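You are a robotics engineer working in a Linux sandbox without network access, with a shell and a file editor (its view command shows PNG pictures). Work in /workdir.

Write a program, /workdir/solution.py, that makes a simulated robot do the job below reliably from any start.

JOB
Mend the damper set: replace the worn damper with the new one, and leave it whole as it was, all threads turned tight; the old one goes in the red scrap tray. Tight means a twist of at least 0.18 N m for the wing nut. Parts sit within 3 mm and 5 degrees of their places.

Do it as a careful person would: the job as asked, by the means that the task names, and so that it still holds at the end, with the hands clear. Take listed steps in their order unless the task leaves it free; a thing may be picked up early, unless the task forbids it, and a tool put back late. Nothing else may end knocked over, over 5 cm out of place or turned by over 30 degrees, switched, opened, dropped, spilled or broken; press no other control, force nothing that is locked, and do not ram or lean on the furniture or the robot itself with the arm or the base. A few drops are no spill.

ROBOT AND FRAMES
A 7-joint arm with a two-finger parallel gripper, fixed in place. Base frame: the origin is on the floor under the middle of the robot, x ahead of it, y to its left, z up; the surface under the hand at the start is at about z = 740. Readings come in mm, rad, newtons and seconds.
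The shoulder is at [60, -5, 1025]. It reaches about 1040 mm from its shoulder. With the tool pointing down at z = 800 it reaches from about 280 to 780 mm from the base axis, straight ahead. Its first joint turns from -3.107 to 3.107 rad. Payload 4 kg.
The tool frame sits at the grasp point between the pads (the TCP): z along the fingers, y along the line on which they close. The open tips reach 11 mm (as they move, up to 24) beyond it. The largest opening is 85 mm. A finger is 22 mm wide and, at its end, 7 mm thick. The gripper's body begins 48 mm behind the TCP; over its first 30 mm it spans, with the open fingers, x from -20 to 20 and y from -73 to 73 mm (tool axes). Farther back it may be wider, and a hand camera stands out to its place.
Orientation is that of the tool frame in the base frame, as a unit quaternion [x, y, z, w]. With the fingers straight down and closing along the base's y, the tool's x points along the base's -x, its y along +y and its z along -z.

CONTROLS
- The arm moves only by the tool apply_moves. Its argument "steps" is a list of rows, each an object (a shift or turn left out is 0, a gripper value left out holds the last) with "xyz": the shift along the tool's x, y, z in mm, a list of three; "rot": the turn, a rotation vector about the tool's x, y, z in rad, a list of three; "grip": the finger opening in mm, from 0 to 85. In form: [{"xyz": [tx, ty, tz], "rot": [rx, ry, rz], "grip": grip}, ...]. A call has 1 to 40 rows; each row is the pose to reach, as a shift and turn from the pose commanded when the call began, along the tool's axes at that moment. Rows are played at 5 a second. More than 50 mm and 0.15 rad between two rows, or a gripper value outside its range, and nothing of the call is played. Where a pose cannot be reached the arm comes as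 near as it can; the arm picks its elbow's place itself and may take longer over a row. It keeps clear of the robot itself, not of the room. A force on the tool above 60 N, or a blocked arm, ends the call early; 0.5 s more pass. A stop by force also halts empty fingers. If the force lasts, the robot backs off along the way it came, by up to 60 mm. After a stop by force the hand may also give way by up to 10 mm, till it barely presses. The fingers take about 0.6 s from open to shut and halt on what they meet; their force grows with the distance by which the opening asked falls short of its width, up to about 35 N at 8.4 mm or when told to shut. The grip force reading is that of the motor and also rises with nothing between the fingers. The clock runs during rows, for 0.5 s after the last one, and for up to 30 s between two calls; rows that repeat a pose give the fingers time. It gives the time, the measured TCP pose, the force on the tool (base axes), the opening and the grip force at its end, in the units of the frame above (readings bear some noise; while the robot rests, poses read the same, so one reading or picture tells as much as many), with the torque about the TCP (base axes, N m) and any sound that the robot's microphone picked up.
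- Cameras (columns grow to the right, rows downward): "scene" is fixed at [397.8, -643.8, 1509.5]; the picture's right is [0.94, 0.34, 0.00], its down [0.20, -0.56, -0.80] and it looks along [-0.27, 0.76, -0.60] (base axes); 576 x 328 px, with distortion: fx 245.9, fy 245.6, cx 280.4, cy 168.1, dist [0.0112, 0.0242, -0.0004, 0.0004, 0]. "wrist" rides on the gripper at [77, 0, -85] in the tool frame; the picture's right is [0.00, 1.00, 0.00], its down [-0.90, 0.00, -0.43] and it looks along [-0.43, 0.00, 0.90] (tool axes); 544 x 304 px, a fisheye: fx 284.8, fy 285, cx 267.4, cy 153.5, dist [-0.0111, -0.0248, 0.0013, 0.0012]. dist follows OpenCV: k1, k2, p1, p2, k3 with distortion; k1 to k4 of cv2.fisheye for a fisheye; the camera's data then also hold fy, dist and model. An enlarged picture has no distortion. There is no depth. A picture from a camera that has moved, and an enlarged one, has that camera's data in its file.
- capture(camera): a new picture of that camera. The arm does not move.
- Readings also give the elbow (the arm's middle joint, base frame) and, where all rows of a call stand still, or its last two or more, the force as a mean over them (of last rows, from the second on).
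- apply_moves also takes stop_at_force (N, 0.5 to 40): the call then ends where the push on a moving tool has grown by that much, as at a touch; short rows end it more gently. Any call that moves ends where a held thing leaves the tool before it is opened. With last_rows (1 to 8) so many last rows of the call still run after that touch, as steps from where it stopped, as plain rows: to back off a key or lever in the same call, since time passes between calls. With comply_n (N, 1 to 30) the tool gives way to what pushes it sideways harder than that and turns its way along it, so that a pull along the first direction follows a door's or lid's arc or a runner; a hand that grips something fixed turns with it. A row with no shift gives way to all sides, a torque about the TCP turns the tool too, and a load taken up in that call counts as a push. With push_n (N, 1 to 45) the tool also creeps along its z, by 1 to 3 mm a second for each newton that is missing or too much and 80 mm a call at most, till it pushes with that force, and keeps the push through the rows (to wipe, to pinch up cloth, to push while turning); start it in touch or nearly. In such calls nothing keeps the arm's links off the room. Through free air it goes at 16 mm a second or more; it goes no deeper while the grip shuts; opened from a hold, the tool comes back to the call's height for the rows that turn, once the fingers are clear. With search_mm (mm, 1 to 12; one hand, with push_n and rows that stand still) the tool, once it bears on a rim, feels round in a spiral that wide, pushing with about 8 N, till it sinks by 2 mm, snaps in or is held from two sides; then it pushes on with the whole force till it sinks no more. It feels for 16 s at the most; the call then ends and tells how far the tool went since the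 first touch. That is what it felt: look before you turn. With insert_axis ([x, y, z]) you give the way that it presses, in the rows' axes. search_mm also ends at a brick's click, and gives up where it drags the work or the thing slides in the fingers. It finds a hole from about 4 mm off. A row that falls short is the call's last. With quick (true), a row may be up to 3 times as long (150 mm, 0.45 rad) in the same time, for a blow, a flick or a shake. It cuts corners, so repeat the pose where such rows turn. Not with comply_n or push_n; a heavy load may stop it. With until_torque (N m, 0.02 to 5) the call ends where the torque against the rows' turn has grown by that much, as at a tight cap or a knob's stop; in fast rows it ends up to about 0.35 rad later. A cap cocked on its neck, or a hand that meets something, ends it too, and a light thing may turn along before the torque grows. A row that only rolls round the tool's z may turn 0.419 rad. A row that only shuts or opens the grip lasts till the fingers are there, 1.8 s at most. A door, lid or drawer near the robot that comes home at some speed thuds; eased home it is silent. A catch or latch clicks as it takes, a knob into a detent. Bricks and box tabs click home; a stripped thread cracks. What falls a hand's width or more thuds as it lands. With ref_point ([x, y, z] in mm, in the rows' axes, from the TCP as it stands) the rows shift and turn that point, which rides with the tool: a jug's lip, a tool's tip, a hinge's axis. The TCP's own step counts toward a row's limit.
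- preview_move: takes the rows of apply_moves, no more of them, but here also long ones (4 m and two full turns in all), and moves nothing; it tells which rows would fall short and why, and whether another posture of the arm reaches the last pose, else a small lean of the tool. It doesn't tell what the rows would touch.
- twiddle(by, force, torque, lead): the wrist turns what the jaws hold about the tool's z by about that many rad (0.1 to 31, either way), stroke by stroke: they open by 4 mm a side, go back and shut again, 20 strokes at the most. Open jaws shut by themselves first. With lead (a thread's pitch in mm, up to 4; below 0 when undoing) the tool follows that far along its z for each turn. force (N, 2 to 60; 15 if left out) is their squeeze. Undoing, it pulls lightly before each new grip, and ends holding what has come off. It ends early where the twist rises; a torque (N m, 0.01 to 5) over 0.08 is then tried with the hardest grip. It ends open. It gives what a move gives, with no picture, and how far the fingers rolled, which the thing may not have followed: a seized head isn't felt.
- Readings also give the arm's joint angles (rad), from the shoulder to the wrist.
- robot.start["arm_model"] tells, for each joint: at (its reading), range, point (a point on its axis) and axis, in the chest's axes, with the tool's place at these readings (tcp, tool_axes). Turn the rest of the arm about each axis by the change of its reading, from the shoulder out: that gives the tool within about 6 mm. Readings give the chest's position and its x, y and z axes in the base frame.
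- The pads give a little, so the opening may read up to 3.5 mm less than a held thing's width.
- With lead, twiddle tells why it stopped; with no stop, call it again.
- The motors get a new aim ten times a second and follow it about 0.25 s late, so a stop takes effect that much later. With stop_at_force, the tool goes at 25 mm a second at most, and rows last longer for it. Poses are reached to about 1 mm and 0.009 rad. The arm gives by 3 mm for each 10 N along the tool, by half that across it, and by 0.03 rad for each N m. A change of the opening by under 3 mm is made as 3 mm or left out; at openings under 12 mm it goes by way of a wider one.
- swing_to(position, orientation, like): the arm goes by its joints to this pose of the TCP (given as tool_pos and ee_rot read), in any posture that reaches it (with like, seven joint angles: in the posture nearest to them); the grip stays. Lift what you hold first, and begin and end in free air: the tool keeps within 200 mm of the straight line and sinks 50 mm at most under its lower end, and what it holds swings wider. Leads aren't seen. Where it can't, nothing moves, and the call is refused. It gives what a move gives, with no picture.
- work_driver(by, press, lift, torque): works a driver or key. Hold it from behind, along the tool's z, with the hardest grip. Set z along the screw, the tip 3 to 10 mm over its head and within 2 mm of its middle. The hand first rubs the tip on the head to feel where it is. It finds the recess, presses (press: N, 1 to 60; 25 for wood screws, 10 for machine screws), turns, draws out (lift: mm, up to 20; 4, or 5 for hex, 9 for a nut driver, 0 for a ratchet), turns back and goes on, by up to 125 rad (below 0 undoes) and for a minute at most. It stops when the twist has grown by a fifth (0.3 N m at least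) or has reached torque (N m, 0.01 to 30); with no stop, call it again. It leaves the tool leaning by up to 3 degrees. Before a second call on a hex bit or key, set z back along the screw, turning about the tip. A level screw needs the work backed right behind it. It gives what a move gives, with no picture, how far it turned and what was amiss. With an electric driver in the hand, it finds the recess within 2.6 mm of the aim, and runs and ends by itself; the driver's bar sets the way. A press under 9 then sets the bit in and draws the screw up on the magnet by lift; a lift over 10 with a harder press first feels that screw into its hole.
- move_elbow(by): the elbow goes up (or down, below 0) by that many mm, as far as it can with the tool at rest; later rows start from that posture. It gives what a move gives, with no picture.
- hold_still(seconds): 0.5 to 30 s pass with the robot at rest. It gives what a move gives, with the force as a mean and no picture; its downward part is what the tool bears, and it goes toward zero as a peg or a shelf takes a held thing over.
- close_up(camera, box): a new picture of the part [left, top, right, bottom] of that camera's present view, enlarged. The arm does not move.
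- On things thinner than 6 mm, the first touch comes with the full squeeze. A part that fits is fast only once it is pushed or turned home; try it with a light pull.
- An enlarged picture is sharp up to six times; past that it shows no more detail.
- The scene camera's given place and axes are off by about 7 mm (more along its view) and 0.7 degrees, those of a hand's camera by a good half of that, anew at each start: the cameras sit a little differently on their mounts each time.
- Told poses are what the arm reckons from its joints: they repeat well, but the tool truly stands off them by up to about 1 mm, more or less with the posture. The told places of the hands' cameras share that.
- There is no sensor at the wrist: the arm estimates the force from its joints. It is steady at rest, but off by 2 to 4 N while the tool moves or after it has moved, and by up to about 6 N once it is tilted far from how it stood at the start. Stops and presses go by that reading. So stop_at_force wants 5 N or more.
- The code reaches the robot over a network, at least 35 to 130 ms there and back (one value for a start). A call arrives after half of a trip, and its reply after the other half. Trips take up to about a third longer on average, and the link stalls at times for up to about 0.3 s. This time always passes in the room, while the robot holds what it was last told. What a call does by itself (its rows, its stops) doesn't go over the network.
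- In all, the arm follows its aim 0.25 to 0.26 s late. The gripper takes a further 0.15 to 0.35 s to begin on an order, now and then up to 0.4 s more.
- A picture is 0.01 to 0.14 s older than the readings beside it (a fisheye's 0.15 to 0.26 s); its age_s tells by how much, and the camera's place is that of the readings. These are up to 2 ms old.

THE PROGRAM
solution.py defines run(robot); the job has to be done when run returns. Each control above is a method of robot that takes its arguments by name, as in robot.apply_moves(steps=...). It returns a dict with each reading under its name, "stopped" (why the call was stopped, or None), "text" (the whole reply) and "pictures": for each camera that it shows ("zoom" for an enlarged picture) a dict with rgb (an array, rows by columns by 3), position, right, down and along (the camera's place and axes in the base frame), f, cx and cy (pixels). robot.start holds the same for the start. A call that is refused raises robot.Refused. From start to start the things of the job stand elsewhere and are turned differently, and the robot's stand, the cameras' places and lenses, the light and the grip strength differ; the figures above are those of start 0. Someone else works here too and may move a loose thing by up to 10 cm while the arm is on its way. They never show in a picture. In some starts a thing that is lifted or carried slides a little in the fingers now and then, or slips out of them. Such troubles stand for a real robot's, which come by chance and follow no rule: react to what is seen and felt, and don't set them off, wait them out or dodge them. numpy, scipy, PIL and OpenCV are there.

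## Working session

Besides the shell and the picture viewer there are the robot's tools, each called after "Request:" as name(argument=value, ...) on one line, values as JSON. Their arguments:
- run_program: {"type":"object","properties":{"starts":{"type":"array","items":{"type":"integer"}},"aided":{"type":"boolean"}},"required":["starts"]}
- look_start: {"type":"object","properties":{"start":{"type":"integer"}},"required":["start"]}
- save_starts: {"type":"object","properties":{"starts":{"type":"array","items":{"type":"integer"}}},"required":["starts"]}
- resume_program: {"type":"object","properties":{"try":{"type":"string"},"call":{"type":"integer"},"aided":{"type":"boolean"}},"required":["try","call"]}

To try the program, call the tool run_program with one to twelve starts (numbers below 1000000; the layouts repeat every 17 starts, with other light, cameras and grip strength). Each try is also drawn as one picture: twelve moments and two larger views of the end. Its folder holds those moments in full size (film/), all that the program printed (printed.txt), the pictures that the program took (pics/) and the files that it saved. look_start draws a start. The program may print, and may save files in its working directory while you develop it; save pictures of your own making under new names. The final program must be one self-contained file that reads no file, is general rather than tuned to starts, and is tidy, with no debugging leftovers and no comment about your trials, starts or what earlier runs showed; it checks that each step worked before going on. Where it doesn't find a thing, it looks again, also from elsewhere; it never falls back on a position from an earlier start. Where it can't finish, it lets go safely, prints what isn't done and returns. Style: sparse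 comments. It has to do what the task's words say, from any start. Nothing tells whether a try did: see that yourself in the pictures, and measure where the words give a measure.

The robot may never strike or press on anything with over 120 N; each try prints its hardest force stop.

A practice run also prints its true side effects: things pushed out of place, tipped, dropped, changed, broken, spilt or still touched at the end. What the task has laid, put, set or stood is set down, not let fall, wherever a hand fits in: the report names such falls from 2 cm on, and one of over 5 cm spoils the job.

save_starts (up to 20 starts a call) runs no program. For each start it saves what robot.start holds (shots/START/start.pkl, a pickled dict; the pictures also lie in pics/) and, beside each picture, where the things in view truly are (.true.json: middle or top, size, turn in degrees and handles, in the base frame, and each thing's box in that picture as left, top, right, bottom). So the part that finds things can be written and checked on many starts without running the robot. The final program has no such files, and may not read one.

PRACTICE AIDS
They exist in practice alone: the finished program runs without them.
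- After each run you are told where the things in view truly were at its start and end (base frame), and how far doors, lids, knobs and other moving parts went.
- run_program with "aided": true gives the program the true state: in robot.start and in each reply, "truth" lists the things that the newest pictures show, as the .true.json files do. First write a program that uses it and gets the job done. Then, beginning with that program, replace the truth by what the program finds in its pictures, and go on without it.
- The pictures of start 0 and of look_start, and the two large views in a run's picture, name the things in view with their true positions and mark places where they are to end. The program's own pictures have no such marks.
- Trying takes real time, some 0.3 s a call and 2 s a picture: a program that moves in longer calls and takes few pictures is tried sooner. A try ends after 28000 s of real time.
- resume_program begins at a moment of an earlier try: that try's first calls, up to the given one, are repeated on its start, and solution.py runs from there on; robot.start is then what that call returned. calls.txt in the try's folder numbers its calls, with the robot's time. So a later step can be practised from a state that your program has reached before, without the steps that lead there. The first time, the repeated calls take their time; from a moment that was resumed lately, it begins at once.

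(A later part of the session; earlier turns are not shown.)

```bash
cd /workdir && cat src/g_bench.py
```

```text
# ---------------------------------------------------------------- the bench

class Part:
    def __init__(self, name, shape, width):
        self.name, self.shape, self.width = name, shape, width
        self.pose = None   # where it was last seen or left
        self.grip = None   # its pose in the tool's frame while it is held
        self.spot = None   # the free place chosen for it
        self.astray = False


class Bench:
    """Knows where the set and the loose parts are, and picks things up and lays them down."""

    def __init__(self, robot):
        self.arm = Arm(robot)
        self.slots, self.rail_on = tuple(range(len(SLOTS))), True
        self.nuts = [Part("wing nut", NUT, 14.0) for _ in range(2)]
        self.rail = Part("rail", RAIL, 18.0)
        self.new, self.worn = Part("new damper", DAMPER, 54.0), Part("worn damper", DAMPER, 54.0)
        self.holding, self.regrasps = None, 0
        self.reserved, self.barred = np.zeros((0, 3)), []

    @property
    def model(self):
        return set_shape(self.slots, self.rail_on)

    def set_frame(self, frame):
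        """The bench's frame is the set's, with x turned away from the robot."""
        self.frame = frame
        away = (frame[0] - self.arm.model.shoulder) @ frame[1][:, 0] > 0
        self.ahead = heading(frame[1][:, 0]) + (0 if away else PI)
        self.bench = level(*frame[0][:2], self.ahead)
        self.arm.hills = [(frame, (125, 155), 148)]

    def hints(self, shot):
        _, tray = scan(shot, TRAY_LOOK, np.zeros(2), 900)[0]
        places = [(score + 0.2 * (150 < norm(pose[0] - tray[0]) < 420), pose)
                  for score, pose in scan(shot, SET_LOOK, np.zeros(2), 800, 3) if norm(pose[0][:2]) > 400]
        return [pose for score, pose in sorted(places, key=lambda place: -place[0]) if score > 0.55]

    def first_shots(self):
        arm, pictures = self.arm, self.arm.robot.start["pictures"]
        wrist = arm.snap()
        arm.table, spot = wrist.table, arm.pose[0]
        yield Shot(pictures["scene"])
        yield wrist
        for twist in (0, 1.2, -1.2, 2.2, -2.2):
            arm.go((vec(*spot[:2], TABLE + 380), pointing(heading(spot) + twist, 0.8 if twist else 0.5)))
            yield arm.snap()

    def find_set(self):
        for shot in self.first_shots():
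            for hint in self.hints(shot):
                if self.spot_set(hint):
                    return
        raise Trouble("the damper set is nowhere to be seen")

    def spot_set(self, hint):
        self.set_frame(hint)
        self.arm.view(put(self.bench, -30 * EX), 440, self.ahead, 0.45)
        whole = self.arm.snap()
        self.arm.table = whole.table = whole.table_colour()
        guess = level(*(place := scan(whole, SET_LOOK, hint[0], 200)[0][1])[0][:2], heading(place[1][:, 0]))
        shots = [self.arm.snap(square(guess[0] + 40 * EZ, 160))]
        spread = vec(15, 15, 4, 0.01, 0.01, 0.1)
        guess, _ = fit(shots, set_shape((), self.rail_on, False), guess, spread, (16, 12, 8, 5, 3))
        frame, score = max((fit(shots, self.model, (guess[0], turn(flip * EZ) @ guess[1]), spread / 3, (3, 2, 1.5, 1))
                            for flip in (0, PI)), key=lambda result: result[1])
        if score > 0.35:
            self.set_frame(level(*frame[0][:2], heading(frame[1][:, 0])))
        return score > 0.35

    def calibrate(self):
        """Measures the set and the hand camera's mount together, from all sides."""
        shots = []
        for side, tilt, distance in ((0, 0.1, 270), (-PI / 2, 0.7, 240), (-PI / 2, -0.15, 260), (PI / 2, -0.1, 240), (PI / 2, 0.6, 240)):
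            self.arm.view(put(self.frame, 70 * EZ), distance, self.ahead + side, tilt)
            shots.append(self.arm.snap(put(self.frame, lattice([-105, 105], [-130, 130], [70]))))
        frame, score = fit(shots, self.model, self.frame, (8, 8, 0.6, 0.002, 0.002, 0.03), (9, 7, 5, 3, 2, 1.5, 1, 0.7), calibrate=True)
        if score < 0.4:
            raise Trouble("the set cannot be measured")
        self.set_frame(frame)
        return shots

    def refit_set(self, shots, others=()):
        """The set's pose as the arm sees it from its present posture."""
        frame, score = fit(shots, self.model, self.frame, (1.5, 1.5, 0.5, 0.002, 0.002, 0.008), (2.5, 1.5, 1, 0.7, 0.5), others)
        if score < 0.3:
            raise Trouble("the set is not where it was")
        return frame

    def survey(self):
        self.overview = []
        for y in (-380, -60, 250):
            self.arm.view(put(self.bench, vec(-190, y, 0)), 440, self.ahead, 0.45)
            self.overview.append(self.arm.snap())
        cells = lattice(np.arange(-600, 0, 5), np.arange(-200, 201, 20), [0])
        self.front = np.percentile(cells[bare(self.overview, put(self.bench, cells)), 0], 3)

    def taken(self, but=None):
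        parts = [part for part in (*self.nuts, self.rail, self.new) if part.pose and part is not but]
        return np.vstack([self.reserved] + [put(part.pose, part.shape.points[::8]) for part in parts])

    def free_spot(self, part, near, clearance, length=0, burden=None):
        """A bare place in front of the set, at an easy reach."""
        xs, ys = np.arange(-430, -40, 10), np.arange(-600, 510, 10)
        local = lattice(xs, ys, [0])
        cells = put(self.bench, local)
        radius = norm((cells - self.arm.model.shoulder)[:, :2])
        awkward = norm(local - near) / 4 + abs(radius - radius.clip(420, 590)) + 1e3 * (abs(local[:, 1] + 90) > 420)
        for _ in range(4):
            free = bare(self.overview, cells) & (norm(cells[:, None, :2] - self.taken(part)[:, :2]).min(1, initial=99) > 10)
            room = 10 * cv2.distanceTransform(np.pad(np.uint8(free).reshape(len(xs), -1), 1), cv2.DIST_L2, 5)[1:-1, 1:-1]
            room = cv2.erode(room, np.ones((1, length // 10 + 1))).ravel()
            cost = awkward + 5 * np.clip(clearance - room, 0, None)
            if burden:
                shortlist = [i for i in np.argsort(cost) if not (local[i] % 30).any()][:30]
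                spot = cells[min(shortlist, key=lambda i: cost[i] + 200 * burden(cells[i]))]
            else:
                spot = cells[cost.argmin()]
            self.arm.view(spot, 330, self.ahead, 0.4)
            patch = spot + lattice(np.arange(-40, 41, 8), np.arange(-40 - length / 2, 41 + length / 2, 8), [0]) @ self.bench[1].T
            if part.pose:
                patch = patch[norm(patch - part.pose[0]) > 75]
            if bare([self.arm.snap()], patch).sum() >= 0.97 * len(patch):
                return spot
            self.survey()
        raise Trouble(f"there is no free place for the {part.name}")

    def burden(self, pose, opening, shots, known=()):
        """0 for an easy pose, more where the arm is cramped or tall things may be near, infinite where the hand does not fit."""
        ease, wrist = self.arm.model.ease(pose), put(inverse(self.bench), self.arm.model.wrist(pose))
        local = hand_points(round(opening))
        points, margin = put(pose, local), 0.8 + 0.045 * (tip_reach(opening) - local[:, 2])
        height = points[:, 2] - TABLE
        if ease < 0.03 or (height < margin - 1).any() or abs(wrist[1] + 100) > 570 or wrist[0] > 160:
            return np.inf
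        if any(norm(p - pose[0]) < 15 and norm(rotvec(R @ pose[1].T)) < 0.3 for p, R in self.barred):
            return np.inf
        unknown = (height < 110) & (put(inverse(self.bench), points)[:, 0] > self.front)
        parked = [(part.shape, part.pose) for part in (*self.nuts, self.rail) if part.pose and part is not self.holding]
        for shape, frame in ((BULK, self.frame), *parked, *known):
            inner = put(inverse(frame), points)
            if (shape.gap(inner) < margin).any():
                return np.inf
            unknown &= shape.gap(inner * [1, 1, 0] + EZ) > 8
        unknown[unknown] = ~bare(shots, points[unknown])
        return np.inf if (height[unknown] < 58).any() else unknown.sum() / 30 + 3 * max(0.35 - ease, 0)

    def reach_for(self, part, grasp, opening, others=()):
        """Takes a last look at the part from just over it, then brings the open fingers round it."""
        arm, part.astray = self.arm, True
        arm.grip(opening)
        arm.go(arm.lifted(grasp, grasp[0][2] + 25))
        shot = arm.snap(put(part.pose, part.shape.corners))
        pose, score = fit([shot], part.shape, part.pose, (2, 2, 0.3, 0.01, 0.01, 0.06), (4, 2.5, 1.5, 1, 0.6), others)
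        if score < 0.35:
            raise Trouble(f"the {part.name} is not where it was")
        shift = turn(rotvec(pose[1] @ part.pose[1].T) * EZ)
        grasp = (grasp[0] - part.pose[0]) @ shift.T + vec(*pose[0][:2], part.pose[0][2]), shift @ grasp[1]
        part.pose = pose
        arm.line((vec(*grasp[0][:2], arm.aim[0][2]), grasp[1]))
        if arm.lower(grasp, 4.0) > 2:
            self.barred.append(grasp)
            raise Trouble(f"the fingers do not get round the {part.name}")
        arm.settle(grasp, 0.4, 2)

    def close_on(self, part, width):
        arm = self.arm
        arm.grip(0)
        arm.rest()
        if not max(width - 3.6, 0.8) < arm.opening < width + 2.5:
            arm.grip(min(width + 14, 85))
            raise Trouble(f"the fingers miss the {part.name}")

    def hold(self, part):
        self.holding, self.arm.held, part.astray = part, self.arm.opening, False
        self.set_grip(part, chain(inverse(self.arm.pose), part.pose))

    def take(self, part, grasp, opening, width=None, others=()):
        self.reach_for(part, grasp, opening, others)
        self.close_on(part, width or part.width)
        self.hold(part)

    def set_grip(self, part, grip):
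        part.grip, self.arm.load = grip, put(grip, part.shape.corners)

    def look_in_hand(self, part, shot=None):
        """Measures how the part lies in the fingers, where it can slide only along the pads."""
        arm = self.arm
        shots = [(shot or arm.snap(put(arm.pose, arm.load))).from_tool()]
        grip, score = fit(shots, part.shape, part.grip, (0.6, 0.6, 0.4, 0.015, 0.015, 0.015), (2, 1.2, 0.8, 0.5, 0.5))
        if score < 0.55:
            slides = [nudge(part.grip, vec(x, 0, z, 0, angle, 0))
                      for x, z, angle in lattice([-5, 0, 5], [0, 5], [-0.36, -0.18, 0, 0.18, 0.36])]
            grip, score = max((grip, score), best_fit(shots, part.shape, slides, (4, 0.8, 4, 0.03, 0.15, 0.03), 4),
                              key=lambda result: result[1])
        if score < 0.35:
            raise Trouble(f"the {part.name} cannot be made out in the fingers")
        self.set_grip(part, grip)

    def lay(self, part, pose, opening, floor=105.0):
        """Sets the held part down at a pose, by touch, and lets go."""
        arm = self.arm
        goal = chain(pose, inverse(part.grip))
        arm.go(raised(goal, 10), floor)
        if arm.lower(raised(goal, -6), 1.5) > 12:
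            self.barred.append(goal)
            raise Trouble(f"something is in the way of the {part.name}")
        arm.rest()
        arm.aim = raised(arm.pose, 0.3)
        self.let_go(part, opening)
        arm.rise(30)

    def let_go(self, part, opening):
        part.pose, part.grip, self.holding = chain(self.arm.pose, part.grip), None, None
        self.arm.grip(opening)

    def attempt(self, step, *args):
        """Does a step, and takes it up again where something went amiss."""
        for tries in range(8):
            try:
                if tries:
                    self.arm.aim = self.arm.pose
                    self.arm.rise(25)
                return step(*args)
            except Trouble as trouble:
                last, part = trouble, self.holding
                if part and not self.arm.held:
                    self.let_go(part, 85)
                    part.astray = True
        raise last

    def look_round(self, point, half, distance=230):
        """Enlarged pictures of a place from two sides."""
        self.arm.grip(85)
        sides = sorted((self.ahead + PI / 2, self.ahead - PI / 2), key=lambda yaw: abs(wrap(yaw - heading(self.arm.pose[1][:, 0]))))
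        for yaw in sides:
            self.arm.view(point, distance, yaw, 0.05)
            yield self.arm.snap(square(point, half))

    def search(self, look, least, last, first=(), close=130):
        """Yields likely places of a thing on the table: round its last pose, then all over the bench."""
        places = [(last[0], close), (last[0], 250)] if last else []
        spots = (*first, (-20, -210), (-230, -200), (-230, 50), (-20, 230), (-230, 280), (-230, -450), (130, 0))
        for place, half in places + [(put(self.bench, vec(x, y, 0)), 200) for x, y in dict.fromkeys(spots)]:
            place = vec(*place[:2], TABLE)
            self.arm.grip(85)
            self.arm.view(place, 130 + half, self.ahead, 0.42)
            shot = self.arm.snap(square(place, half) if half < 140 else None)
            yield from (pose for score, pose in scan(shot, look, place, 1.3 * half, 3) if score > least)
```

```bash
cd /workdir && cat src/h_damper.py src/i_job.py
```

```text
# ---------------------------------------------------------------- handling dampers

HEAD_DOWN, WIRE_UP = 0.71, PI
TURNS = (WIRE_UP, 2.8, 2.5, HEAD_DOWN)


def end_grasp(pose, angle, flip, depth):
    """The tool pose that takes a damper by its ends; at angle 0 from over its head, below 0 from the wire's side."""
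    z, y = vec(0, -np.sin(angle), -np.cos(angle)), flip * EX
    return chain(pose, (z * (depth - tip_reach(54)), np.array([np.cross(y, z), y, z]).T))


def off_table(grasp, opening, gap):
    tips = hand_points(round(opening))
    return raised(grasp, max(0, TABLE + gap - put(grasp, tips[tips[:, 2] > 0])[:, 2].min()))


def end_grasps(pose, angles):
    for angle, flip, depth in lattice(angles, [1, -1], [9, 5]):
        grasp = end_grasp(pose, angle, flip, depth)
        if grasp[1][2, 2] < -0.42:
            grasp = off_table(off_table(grasp, 54, 1.4), 66, 1.4)
            x, _, z = put(inverse(grasp), pose[0])
            if abs(x) < 9.5 and z < tip_reach(54) - 1.5:
                yield grasp


def wire_grasps(pose):
    along = unit(np.cross(EZ, np.cross(pose[1][:, 2], EZ)))
    for back, tilt, flip in lattice([12, 20], [-0.3, 0, 0.3], [0, PI]):
        R = pointing(heading(along) + flip, tilt)
        yield off_table((put(pose, WIRE_TIP + back * EZ) - R[:, 2] * (tip_reach(2) - 6), R), 2, 0.0)


def laying(grip, pitch, yaw, place, opening, drop=3.0):
    """The tool pose that lays a held damper down, or None where the hand would be on the table first."""
    pose = resting(DAMPER, lying(pitch, 0, yaw), place)
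    tool = chain(raised(pose, place[2] - TABLE), inverse(grip))
    local = hand_points(round(opening))
    lack = (place[2] + 0.045 * (tip_reach(opening) - local[:, 2]) - put(tool, local)[:, 2]).max()
    return raised(tool, max(lack, 0)) if lack < drop else None


class DamperWork(Bench):
    def measure_damper(self, part, felts):
        shots = list(self.look_round(felts[0], 62))
        score, felts, shot = max(((*scan(shot, FELT_LOOK, felts[0], 25)[0], shot) for shot in shots), key=lambda found: found[0])
        if score < 0.35:
            return None
        pose, score = best_fit(shots, DAMPER, damper_guesses(shot, felts), (4, 4, 3, 0.15, 0.15, 0.15), 5,
                               [(BULK, self.frame)])
        self.arm.view(felts[0], 260, self.ahead, 0.45)
        return (pose, shots + [self.arm.snap()]) if score > 0.42 else None

    def find_damper(self, part):
        for felts in self.search(FELT_LOOK, 0.52, part.pose):
            found = self.measure_damper(part, felts)
            if found:
                part.pose, shots = found
                return shots
        raise Trouble(f"the {part.name} is nowhere to be seen")

    def upright_grasp(self, pose, shots):
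        """A grasp from which the damper can go into the set, if it lies right for one."""
        for grasp in end_grasps(pose, np.arange(-0.5, -0.75, -0.05)):
            if grasp[1][2, 0] > 0 and self.burden(grasp, 66, shots) < (0.8 if self.regrasps < 4 else 3):
                return grasp
        return None

    def turning_grasp(self, pose, shots):
        """The grasp that brings the damper nearest to lying with its wire on top."""
        options = []
        grasps = [(grasp, 54.0) for grasp in end_grasps(pose, np.arange(-PI, PI, 0.07))] + [(grasp, 2.5) for grasp in wire_grasps(pose)]
        for grasp, width in grasps:
            grip = chain(inverse(grasp), pose)
            for rank, pitch in enumerate(TURNS):
                tool = laying(grip, pitch, 0, TABLE * EZ, width)
                if tool:
                    cost = 2 * (pitch == HEAD_DOWN) + 0.2 * rank + 3 * (width < 10) + 2 + grasp[1][2, 2] + tool[1][2, 2]
                    cost += 0.05 * grip[0][2] * (width > 10) + self.burden(grasp, width + 12, shots)
                    options.append((cost, grasp, width))
                    break
        cost, grasp, width = min(options, key=lambda option: option[0], default=(np.inf, None, None))
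        if cost == np.inf:
            raise Trouble("there is no room to take the damper")
        return grasp, width

    def next_burden(self, spot, pitch, yaw):
        """The burden of taking a damper again that was laid down like this."""
        after = resting(DAMPER, lying(HEAD_DOWN if pitch == HEAD_DOWN else WIRE_UP, 0, yaw), spot)
        grasp = next(grasp for grasp in end_grasps(after, [PI if pitch == HEAD_DOWN else -0.55])
                     if (grasp[1][2, 0] < 0) == (pitch == HEAD_DOWN))
        return min(self.burden(raised(grasp, 2), 66, self.overview), 3)

    def spot_burden(self, spot):
        burdens = np.array([self.next_burden(spot, WIRE_UP, yaw) for yaw in np.arange(16) * PI / 8])
        return (burdens + 0.15 * np.roll(burdens, 8)).min()

    def turned_over(self, part, width):
        """How to lay the held damper down so that it is easy to take again."""
        for pitch in TURNS:
            options = []
            for yaw in np.arange(32) * PI / 16:
                tool = laying(part.grip, pitch, yaw, part.spot, width, 7)
                if tool:
                    cost = self.burden(raised(tool, 2), width + 12, self.overview)
                    options.append((cost + min(self.next_burden(part.spot, pitch, yaw), 1), chain(tool, part.grip)))
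            cost, pose = min(options, key=lambda option: option[0], default=(np.inf, None))
            if cost < np.inf:
                return pose
        raise Trouble("the damper cannot be laid down as it is held")

    def ready_damper(self):
        """Turns the new damper over, a regrasp at a time, till it can be taken from over its head."""
        part, spot = self.new, None
        for _ in range(8):
            if self.holding is not part:
                shots = self.find_damper(part)
                grasp = self.upright_grasp(part.pose, shots + self.overview)
                if grasp:
                    hand = put(grasp, hand_points(66))
                    self.reserved = hand[hand[:, 2] < TABLE + 90]
                    return grasp
                self.reserved = self.reserved[:0]
                if spot is None:
                    spot = part.spot = self.free_spot(part, vec(-230, -100, 0), 90, burden=self.spot_burden)
                grasp, width = self.turning_grasp(part.pose, shots)
                self.take(part, grasp, width + 12, width)
                self.arm.rise(35)
            self.look_in_hand(part)
            self.regrasps += 1
            width, near = self.arm.held, norm(self.arm.pose[0] - part.spot) < 100
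            self.lay(part, self.turned_over(part, width), width + 14, 30 if near else 105)
        raise Trouble("the new damper does not come to lie right")
# ---------------------------------------------------------------- wing nuts

NUT_GRIP, NUT_OPENING = 26.0, 44.0
HALF_PITCH = THREAD_PITCH / 2


class NutWork(DamperWork):
    def stud(self, i, height=STUD_TOP):
        return chain(self.frame, (vec(0, (2 * i - 1) * STUD_Y, height), np.eye(3)))

    def nut_grasp(self, pose, twist):
        """The tool pose on a nut's axis with the pads along its wings, as near to that twist as may be."""
        yaw = self.arm.model.bearing(pose) + twist
        return pose[0] + NUT_GRIP * EZ, pointing(yaw + wrap(heading(pose[1][:, 0]) - yaw, PI))

    def see_nut(self, i):
        """The pose of the nut on a stud, or None where there is none."""
        seat = self.stud(i, RAIL_TOP)
        shots = list(self.look_round(seat[0] + 8 * EZ, 24, 170))
        guesses = [(seat[0] + lift * EZ, turn(yaw * EZ)) for lift, yaw in lattice([0, 4], np.arange(12) * PI / 12)]
        pose, score = best_fit(shots, NUT, guesses, (1, 1, 2.5, 0.01, 0.01, 0.15), 3)
        return pose if score > 0.45 else None

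    def is_threaded(self):
        """Tries the nut in the fingers with a light pull."""
        arm, before = self.arm, self.arm.pose[0][2]
        home = arm.aim
        arm.line(raised(home, before - home[0][2] + 3), 1.5)
        fast = arm.pose[0][2] - before < 1.5
        if fast:
            arm.line(home)
        return fast

    def beside(self, i):
        """A place next to a stud, so that a nut need not be carried over the strings."""
        stud = put(inverse(self.bench), self.stud(i)[0])
        place = put(self.bench, vec(-50, 1.5 * stud[1], STUD_TOP + NUT_GRIP + 10))
        return place, pointing(heading(place - self.arm.model.shoulder) + PI / 2)

    def unscrew(self, nut):
        arm = self.arm
        self.reach_for(nut, self.nut_grasp(nut.pose, -1.0), NUT_OPENING)
        for _ in range(24):
            self.close_on(nut, nut.width)
            angle = PI / 2 - arm.model.twist(arm.aim)
            arm.spin(angle, THREAD_PITCH * angle / (2 * PI))
            if not self.is_threaded():
                nut.pose = chain(arm.pose, (NUT_GRIP * EZ, pointing(0)))
                return self.hold(nut)
            arm.grip(NUT_OPENING)
            arm.spin(-PI)
        raise Trouble("a wing nut does not come off")

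    def nut_off(self, i):
        arm, nut = self.arm, self.nuts[i]
        if self.holding is not nut:
            seat = self.see_nut(i)
            if seat is None:
                return self.find_nut(nut)
            nut.spot = self.free_spot(nut, put(inverse(self.bench), self.beside(i)[0]) * EY - 170 * EX, 50)
            nut.pose = seat
            self.unscrew(nut)
            arm.rise(12)
            arm.go(self.beside(i))
        self.lay(nut, level(*nut.spot[:2], heading(arm.pose[1][:, 0])), NUT_OPENING)

    def find_nut(self, nut):
        for place in self.search(NUT_LOOK, 0.4, nut.pose, close=50):
            shots = list(self.look_round(place[0], 28, 170))
            guesses = [level(*place[0][:2], yaw) for yaw in np.arange(12) * PI / 12]
            pose, score = best_fit(shots, NUT, guesses, (3, 3, 0.7, 0.01, 0.01, 0.15), 5)
            if score > 0.5:
                nut.pose = pose
                return
        raise Trouble("a wing nut is nowhere to be seen")

    def nut_onto_stud(self, i):
        arm, nut, stud = self.arm, self.nuts[i], self.stud(i)
        if self.holding is not nut:
            self.find_nut(nut)
            self.take(nut, self.nut_grasp(nut.pose, 0), NUT_OPENING)
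            arm.rise(20)
            arm.go(self.beside(i))
        R = pointing(arm.model.bearing(stud) + PI / 2)
        aside = stud[0] + NUT_GRIP * EZ - 20 * R[:, 0], R
        arm.go(arm.lifted(aside, aside[0][2] + 10))
        shot = arm.snap(np.vstack([put(arm.pose, arm.load), square(stud[0], 10)]))
        self.look_in_hand(nut, shot)
        stud, score = fit([shot], STUD, stud, (1.5, 1.5, 0.2, 0.003, 0.003, 0.003), (3, 2, 1, 0.6, 0.4), [(NUT, chain(arm.pose, nut.grip))])
        goal = stud[0] - R @ nut.grip[0], R
        arm.line(raised(goal, 4), 5.0)
        arm.settle(raised(goal, 4), 0.2)
        return goal


# ---------------------------------------------------------------- the job

RAIL_GRIP, RAIL_OPENING = vec(0, 38, 26), 40.0


class Job(NutWork):
    def prepare(self):
        self.find_set()
        shots = self.calibrate()
        self.slot = self.worn_slot(shots)
        self.survey()

    def worn_slot(self, shots):
        """The worn damper's head is paler and redder than the others."""
        looks = []
        for slot in SLOTS:
            seen = []
            for shot in shots:
                points = put(slot, lattice([-18, -14, 14, 18], [-3, 0, 3], [10]))
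                points = put(self.frame, points[~self.model.hides(put(inverse(self.frame), shot.eye), points, -0.5)])
                seen += list(lookup(shot.logs, shot.project(points[shot.sees(points)])) @ [2, 0, 1])
            looks.append(np.median(seen))
        if np.diff(np.sort(looks))[-1] < 0.3:
            raise Trouble("no damper looks worn")
        return int(np.argmax(looks))

    def rail_grasp(self, pose):
        """Off the middle, so that the camera has one of the holes in view."""
        model = self.arm.model
        side = min((1, -1), key=lambda s: abs(wrap(heading(s * self.frame[1][:, 1]) - model.bearing(self.frame))))
        return put(pose, RAIL_GRIP * [1, side, 1]), pointing(heading(side * pose[1][:, 1]))

    def rail_off(self):
        arm, rail = self.arm, self.rail
        if self.holding is not rail:
            if not self.rail_on:
                return self.find_rail()
            rail.spot = self.free_spot(rail, vec(-170, 0, 0), 50, 240)
            rail.pose = raised(self.frame, RAIL_SEAT)
            self.take(rail, self.rail_grasp(rail.pose), RAIL_OPENING)
            self.rail_on = False
            arm.rise(32, 4.0)
        self.look_in_hand(rail)
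        self.lay(rail, level(*rail.spot[:2], heading(self.frame[1][:, 0])), RAIL_OPENING)

    def clear_of_strings(self, tool):
        tips = put(chain(inverse(self.frame), tool), hand_points(54))
        return raised(tool, max(0, STRING_TOP + 1 - tips[:, 2].min()))

    def find_tray(self):
        for place in self.search(TRAY_LOOK, 0.6, None, [(-20, 230)]):
            self.arm.view(place[0], 330, self.ahead, 0.42)
            shot = self.arm.snap()
            score, pose = scan(shot, TRAY_LOOK, place[0], 40)[0]
            if score > 0.7:
                return level(*pose[0][:2], heading(pose[1][:, 0])), shot
        raise Trouble("the scrap tray is nowhere to be seen")

    def into_tray(self, grip, tray, shots):
        """The pose in which the held damper lies in the middle of the tray."""
        options = []
        for pitch, yaw in lattice([3.5, 3.65], np.arange(32) * PI / 16):
            place = tray[0] + TRAY_FLOOR * EZ + 20 * lying(pitch, 0, yaw)[:, 2] * [1, 1, 0]
            tool = laying(grip, pitch, yaw, place, 54, 9)
            if tool:
                options.append((pitch + self.burden(raised(tool, 2), 66, shots, [(TRAY, tray)]), chain(tool, grip)))
        cost, pose = min(options, key=lambda option: option[0], default=(np.inf, None))
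        if cost == np.inf:
            raise Trouble("there is no room to reach into the tray")
        return pose

    def worn_out(self):
        arm, worn = self.arm, self.worn
        tray, shot = self.find_tray()
        worn.pose = chain(self.frame, SLOTS[self.slot])
        self.slots = tuple(i for i in self.slots if i != self.slot)
        grasps = [end_grasp(worn.pose, -0.6, flip, 5) for flip in (1, -1)]
        grasp = self.clear_of_strings(min(grasps, key=lambda pose: pose[1][2, 0]))
        self.take(worn, grasp, 66, others=[(self.model, self.frame)])
        arm.rise(74, 5.0)
        self.look_in_hand(worn)
        self.lay(worn, self.into_tray(worn.grip, tray, [shot] + self.overview), 66)

    def aim_at(self, part, seat, height, points):
        """Brings the held part over its seat in the set, by a picture that shows both. Returns the seat."""
        arm = self.arm
        shot = arm.snap(put(self.frame, points))
        self.look_in_hand(part, shot)
        seat = chain(self.refit_set([shot], [(part.shape, chain(arm.pose, part.grip))]), seat)
        goal = chain(raised(seat, height), inverse(part.grip))
        arm.line(goal, 5.0)
        arm.settle(goal)
        return seat

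    def new_in(self):
        arm, new, slot = self.arm, self.new, SLOTS[self.slot]
        if self.holding is not new:
            self.take(new, self.ready_damper(), 66)
            arm.rise(35)
        self.look_in_hand(new)
        self.reserved = self.reserved[:0]
        arm.go(chain(raised(chain(self.frame, slot), 76), inverse(new.grip)))
        for height in (76, 36):
            seat = self.aim_at(new, slot, 36, put(slot, lattice([-40, 40], [-14, 0], [-30, height + 12])))
        for x, y in ((0, 0), (0, 2), (0, -2), (2, 0), (-2, 0), (0, 4), (0, -4)):
            goal = self.clear_of_strings(chain(chain(seat, (vec(x, y, 0), np.eye(3))), inverse(new.grip)))
            arm.line(raised(goal, 34 - (chain(goal, new.grip)[0] - seat[0])[2]))
            if arm.lower(goal, 1.5) < 10:
                break
            arm.rise(4)
        else:
            raise Trouble("the new damper's wire does not find its bushing")
        self.let_go(new, 66)
        self.slots = tuple(sorted(self.slots + (self.slot,)))
        arm.rise(40)

    def find_rail(self):
        rail = self.rail
        for place in self.search(RAIL_LOOK, 0.5, rail.pose, close=150):
            yaw = heading(rail.pose[1][:, 0])
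            guess = level(*place[0][:2], yaw + wrap(heading(place[1][:, 1]) - yaw, PI))
            shots = list(self.look_round(place[0], 130, 300))
            pose, score = fit(shots, RAIL, guess, (4, 4, 1, 0.01, 0.02, 0.05), (9, 6, 4, 2.5, 1.5, 1))
            if score > 0.45:
                rail.pose = pose
                return
        raise Trouble("the rail is nowhere to be seen")

    def rail_back(self):
        arm, rail, seat = self.arm, self.rail, (RAIL_SEAT * EZ, np.eye(3))
        if self.holding is not rail:
            if rail.astray:
                self.find_rail()
            self.take(rail, self.rail_grasp(rail.pose), RAIL_OPENING)
            arm.rise(30)
        self.look_in_hand(rail)
        arm.go(chain(raised(chain(self.frame, seat), 30), inverse(rail.grip)))
        for _ in range(2):
            place = self.aim_at(rail, seat, 22, lattice([-70, 70], [-125, 125], [100]))
        left = arm.lower(chain(raised(place, -2), inverse(rail.grip)), 1.5)
        self.look_in_hand(rail)
        if left > 4:
            raise Trouble("the rail does not go over its studs")
        self.let_go(rail, RAIL_OPENING)
        rail.pose, self.rail_on = None, True
        arm.rise(35)
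```

```bash
cd /workdir && cat dev/dbg.py dev/show.sh dev/lib.py dev/e3.py dev/e4.py
```

```text
import pickle, json, time, os, sys, traceback
np.set_printoptions(suppress=True,precision=2,linewidth=200)
_n=[0]; _log=open('log.txt','w'); _t=[0]; _cnt=[0]
def log(*a):
    print(f'[{_cnt[0]} {_t[0]:.0f}s]',*a,file=_log); _log.flush()
def caller(k=2):
    f=sys._getframe(k); names=[]
    while f and len(names)<3:
        if not f.f_code.co_name.startswith(('<','_')): names.append(f.f_code.co_name)
        f=f.f_back
    return '<'.join(names)
def keep(shot,name):
    _n[0]+=1
    d=dict(shot.__dict__); [d.pop(k,None) for k in('tone','logs','paint','green','lit')]; d['mount']=shot.mount.copy(); shot.no=_n[0]
    pickle.dump(d,open(f'{_n[0]:03d}_{name}.pkl','wb'))
    return shot
def state(arm,tag):
    log(tag,'p',arm.pose[0],'err',arm.pose[0]-arm.aim[0],np.degrees(rotvec(arm.pose[1]@arm.aim[1].T)),'F',arm.force,'T',arm.torque,'g',arm.opening,'q',arm.joints,(arm.stopped or '')[:150])
def ps(P): return f'{P[0]} rv{np.degrees(rotvec(P[1])).round(1)}'
_fits=[]
def _wrap(obj,name,after):
    get=(lambda: obj[name]) if isinstance(obj,dict) else (lambda: getattr(obj,name))
    try: f=get()
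    except (KeyError,AttributeError): return
    def _w(*a,**k):
        r=f(*a,**k); after(r,*a,**k); return r
    obj.__setitem__(name,_w) if isinstance(obj,dict) else setattr(obj,name,_w)
def _shape_name(s): return next((k for k in('DAMPER','NUT','RAIL','STUD') if globals()[k] is s),'SET')
def _fit(r,shots,shape,pose,*a,**k):
    c=caller(2)
    if c.startswith('best_fit'): return
    _fitlog(r,shots,shape,c,pose)
def _fitlog(r,shots,shape,c,pose=None):
    log('  fit',c,_shape_name(shape),[getattr(s,'no',0) for s in shots],round(float(r[1]),2),ps(r[0]),*(('d',r[0][0]-pose[0],np.degrees(rotvec(r[0][1]@pose[1].T))) if pose else ()))
    _fits.append((_cnt[0],c,_shape_name(shape),[(getattr(s,'no',0),s.tool) for s in shots],r)); pickle.dump(_fits,open('fits.pickle','wb'))
_wrap(globals(),'fit',_fit)
_wrap(globals(),'best_fit',lambda r,shots,shape,*a,**k:_fitlog(r,shots,shape,'best:'+caller(2)))
_wrap(globals(),'scan',lambda r,shot,*a,**k:log('  scan',caller(2),getattr(shot,'no',0),[(round(float(s),2),p[0][:2].round()) for s,p in r]))
_wrap(Arm,'snap',lambda r,*a,**k:keep(r,caller(2).split('<')[0]))
_wrap(Arm,'lower',lambda r,arm,*a,**k:state(arm,f'lower {caller(2)} left {r:.1f}'))
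_wrap(Arm,'swing',lambda r,arm,*a,**k:state(arm,f'SWING {caller(2)}'))
_wrap(Arm,'spin',lambda r,arm,*a,**k:state(arm,f'spin {a[0]:.2f} {r:.2f}'))
_wrap(Arm,'grip',lambda r,arm,*a,**k:a[0]==0 and state(arm,'shut'))
_wrap(Arm,'go',lambda r,arm,*a,**k:(abs(arm.joints[2])>.7 or norm(arm.pose[0]-arm.aim[0])>1.5) and state(arm,'go '+caller(2)))
_wrap(Bench,'free_spot',lambda r,b,part,*a,**k:log('spot',part.name,r,put(inverse(b.bench),r)))
_wrap(Bench,'let_go',lambda r,b,part,*a,**k:log('let go',part.name,ps(part.pose)))
_read=Arm.read
def _r(self,reply):
    _read(self,reply); _t[0]=reply['t']; self.reply=reply
    if reply.get('sound') or 'ound' in reply.get('text','') and 'round' not in reply.get('text',''): log('SOUND',reply.get('sound'),reply['text'][-300:])
    if reply['stopped'] and 'push on the tool' not in reply['stopped']: log('STOP',caller(2),reply['stopped'][:200])
Arm.read=_r
_ti=Trouble.__init__
def _tinit(self,*a): _ti(self,*a); log('TROUBLE',caller(2),*a)
Trouble.__init__=_tinit
class Counted:
    def __init__(s,r): s.__dict__['r']=r
    def __getattr__(s,k):
        v=getattr(s.r,k)
        if k in('start','Refused'): return v
        def f(**kw):
            r=v(**kw); _cnt[0]+=1; return r
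        return f
def save(job,tag):
    r=job.arm.robot; job.arm.robot=None
    d={k:v for k,v in job.__dict__.items()}
    import copy as _c
    def enc(o):
        if isinstance(o,Shot): return ('Shot',{k:v for k,v in o.__dict__.items() if k not in('tone','logs','paint','green','lit')})
        if isinstance(o,Part): return ('Part',{k:(v if k!='shape' else _shape_name(v)) for k,v in o.__dict__.items()})
        if isinstance(o,Arm): return ('Arm',{k:v for k,v in o.__dict__.items() if k not in('model','robot','reply')})
        if isinstance(o,list): return [enc(x) for x in o]
        return o
    pickle.dump({k:enc(v) for k,v in d.items()},open(f'state_{tag}_{_cnt[0]}.pickle','wb')); job.arm.robot=r; log('SAVED',tag)
def restore(job,f):
    def dec(o):
        if isinstance(o,list): return [dec(x) for x in o]
        if isinstance(o,tuple) and o and isinstance(o[0],str):
            if o[0]=='Arm':
                job.arm.held,job.arm.load=o[1]['held'],o[1]['load']
                for k,v in o[1].items():
                    if k in('mount','table','hills','lens','aim'): setattr(job.arm,k,v)
                return job.arm
            x={'Shot':Shot,'Part':Part}[o[0]]; x=x.__new__(x); x.__dict__.update(o[1])
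            if o[0]=='Part': x.shape=globals()[x.shape]
            return x
        return o
    for k,v in pickle.load(open(f,'rb')).items(): setattr(job,k,dec(v))
    if job.holding: job.holding=next(p for p in (*job.nuts,job.rail,job.new,job.worn) if p.grip is not None)
    _cnt[0]=int(f.split('_')[-1].split('.')[0])
#!/bin/sh
# usage: show.sh run [from-call] : condensed log
awk -v f=${2:-0} '{n=substr($1,2)+0; if(n>=f) print}' /workdir/runs/$1/log.txt | grep -v ' scan\| spin\| shut\|STOP play<line<lower' | sed 's/ F \[[^]]*\] T \[[^]]*\]//; s/<attempt//; s/<run//; s/  */ /g' | cut -c1-${3:-200}
import pickle,sys,glob,json,time,os
for f in sorted(glob.glob('/workdir/src/*.py')): exec(compile(open(f).read(),f,'exec'))
np.set_printoptions(suppress=True,precision=2,linewidth=160)
def load(f,mount=None):
    d=pickle.load(open(f,'rb'))
    s=Shot.__new__(Shot); s.__dict__.update(d)
    if mount is not None: s.mount=mount
    s.name=f
    if 'table' not in d: s.table=s.table_colour() if s.lens else load(sorted(glob.glob(os.path.dirname(f)+'/*_ov.pkl'))[0]).table
    return s
def loads(pattern,mount=None): return [load(f,mount) for f in sorted(glob.glob(pattern))]
def overlay(shot,items,z=1):
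    im=cv2.resize(shot.rgb[...,::-1],None,fx=z,fy=z,interpolation=cv2.INTER_CUBIC)
    for shape,pose in items:
        w,l=visible_edges(shot,shape,pose,[i for i in items if i[0] is not shape])
        for u in shot.project(put(pose,l)): cv2.circle(im,tuple((((u+.5)*z-.5)*16).round().astype(int)),12,(255,255,0),-1,cv2.LINE_AA,4)
    return im
def montage(ims,cols,out='/workdir/pics/a.png'):
    ims=[i if i.ndim==3 else cv2.cvtColor(i,cv2.COLOR_GRAY2BGR) for i in ims]
    h=max(i.shape[0] for i in ims); w=max(i.shape[1] for i in ims); rows=(len(ims)+cols-1)//cols
    M=np.zeros((rows*h,cols*w,3),np.uint8)
    for k,im in enumerate(ims): M[k//cols*h:k//cols*h+im.shape[0],k%cols*w:k%cols*w+im.shape[1]]=im
    cv2.imwrite(out,M)
def bgr(s): return np.ascontiguousarray(s.rgb[...,::-1])
def truth(d):
    t=json.load(open(d+'/truth.json')); return (vec(*t['S'][:3]),turn(t['S'][3]*EZ)),t['T']
def start_truth(k):
    T={t['name']:t for f in glob.glob(f'/workdir/shots/{k}/pics/*.true.json') for t in json.load(open(f))['things']}
    return T
class FakeRobot:
    def __init__(s,k): s.start=pickle.load(open(f'/workdir/shots/{k}/start.pkl','rb')); s.start.setdefault('stopped',None)
def offline(cls,k,f):
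    src=open('/workdir/dev/dbg.py').read(); g=globals(); g['_cnt']=[0]
    exec(src[src.index('def restore'):],g)
    j=cls(FakeRobot(k)); restore(j,f); return j
def fits(d): return pickle.load(open(d+'/fits.pickle','rb'))
def run(robot):
    j=Job(Counted(robot))
    j.prepare(); log('slot',j.slot,'front',j.front,'frame',ps(j.frame),'mount',j.arm.mount*[1,1,1,1e3,1e3,1e3,1e3]); save(j,'surveyed')
    j.attempt(j.ready_damper); save(j,'ready')
    j.attempt(j.nut_off,0); save(j,'nut0'); j.attempt(j.nut_off,1); save(j,'nut1')
    j.attempt(j.rail_off); save(j,'rail'); j.worn_out(); save(j,'worn'); j.attempt(j.new_in); save(j,'new')
    S=list(j.look_round(put(j.frame,SLOTS[2][0]),45,170))
    fit(S,DAMPER,chain(j.frame,SLOTS[2]),(2,2,4,.05,.05,.05),(4,2.5,1.5,1,.6),[(set_shape((0,1,3,4,5),False),j.frame)])
    j.attempt(j.rail_back); save(j,'railback'); j.goal=j.attempt(j.nut_onto_stud,0); save(j,'onto')
def run(robot):
    j=Job(Counted(robot)); restore(j,'/workdir/runs/017_start9/state_rail_430.pickle')
    j.worn_out(); save(j,'worn'); j.attempt(j.new_in); save(j,'new')
    S=list(j.look_round(put(j.frame,SLOTS[2][0]),45,170))
    fit(S,DAMPER,chain(j.frame,SLOTS[2]),(2,2,4,.05,.05,.05),(4,2.5,1.5,1,.6),[(set_shape((0,1,3,4,5),False),j.frame)])
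    j.refit_set(S)
```

View /workdir/start0/pics/000_wrist.png

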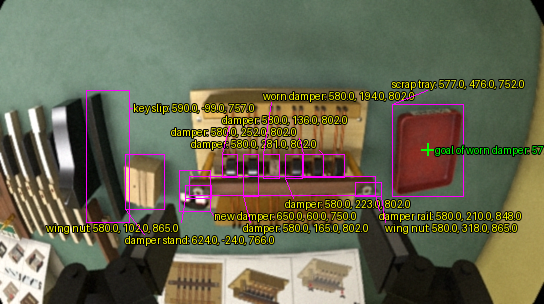

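```bash
cd /workdir && ls runs; ls runs/017_start9 | head -80; ls runs/021_start2 runs/021_start11 | head -60; df -h /workdir | tail -1
```

```text
002_start1
003_start0
004_start0
006_start0
007_start0
008_start0
009_start0
010_start0
011_start10
011_start12
011_start13
011_start15
011_start16
011_start4
011_start5
011_start7
012_start9
013_start9
014_start9
015_start9
016_start9
017_start9
018_start9
019_start5
020_start5
021_start11
021_start2
001_first_shots.pkl
002_spot_set.pkl
003_spot_set.pkl
004_calibrate.pkl
005_calibrate.pkl
006_calibrate.pkl
007_calibrate.pkl
008_calibrate.pkl
009_survey.pkl
010_survey.pkl
011_survey.pkl
012_search.pkl
013_look_round.pkl
014_look_round.pkl
015_measure_damper.pkl
016_free_spot.pkl
017_reach_for.pkl
018_look_in_hand.pkl
019_search.pkl
020_look_round.pkl
021_look_round.pkl
022_measure_damper.pkl
023_reach_for.pkl
024_search.pkl
025_look_round.pkl
026_look_round.pkl
027_measure_damper.pkl
028_free_spot.pkl
029_reach_for.pkl
030_look_in_hand.pkl
031_search.pkl
032_look_round.pkl
033_look_round.pkl
034_measure_damper.pkl
035_free_spot.pkl
036_look_round.pkl
037_look_round.pkl
038_reach_for.pkl
039_look_in_hand.pkl
040_free_spot.pkl
041_look_round.pkl
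042_look_round.pkl
043_reach_for.pkl
044_look_in_hand.pkl
045_free_spot.pkl
046_reach_for.pkl
047_look_in_hand.pkl
048_search.pkl
049_find_tray.pkl
050_reach_for.pkl
051_look_in_hand.pkl
calls.txt
film
film.png
fits.pickle
log.txt
pics
printed.txt
solution.py
state_nut0_295.pickle
state_nut1_402.pickle
state_rail_430.pickle
state_ready_177.pickle
state_surveyed_37.pickle
runs/021_start11:
001_first_shots.pkl
002_spot_set.pkl
003_spot_set.pkl
004_calibrate.pkl
005_calibrate.pkl
006_calibrate.pkl
007_calibrate.pkl
008_calibrate.pkl
009_survey.pkl
010_survey.pkl
011_survey.pkl
012_search.pkl
013_look_round.pkl
014_look_round.pkl
015_measure_damper.pkl
016_free_spot.pkl
017_reach_for.pkl
018_look_in_hand.pkl
019_search.pkl
020_look_round.pkl
021_look_round.pkl
022_measure_damper.pkl
023_reach_for.pkl
024_look_in_hand.pkl
025_search.pkl
026_look_round.pkl
027_look_round.pkl
028_measure_damper.pkl
029_reach_for.pkl
030_look_in_hand.pkl
031_search.pkl
032_look_round.pkl
033_look_round.pkl
034_measure_damper.pkl
035_reach_for.pkl
036_look_in_hand.pkl
037_search.pkl
038_look_round.pkl
039_look_round.pkl
040_measure_damper.pkl
041_reach_for.pkl
042_look_in_hand.pkl
043_search.pkl
044_look_round.pkl
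045_look_round.pkl
046_measure_damper.pkl
047_reach_for.pkl
048_look_in_hand.pkl
049_search.pkl
050_look_round.pkl
051_look_round.pkl
052_measure_damper.pkl
053_reach_for.pkl
054_look_in_hand.pkl
055_search.pkl
056_look_round.pkl
057_look_round.pkl
058_measure_damper.pkl
059_reach_for.pkl
/dev/vda        252G  2.6G   79G   4% /
```

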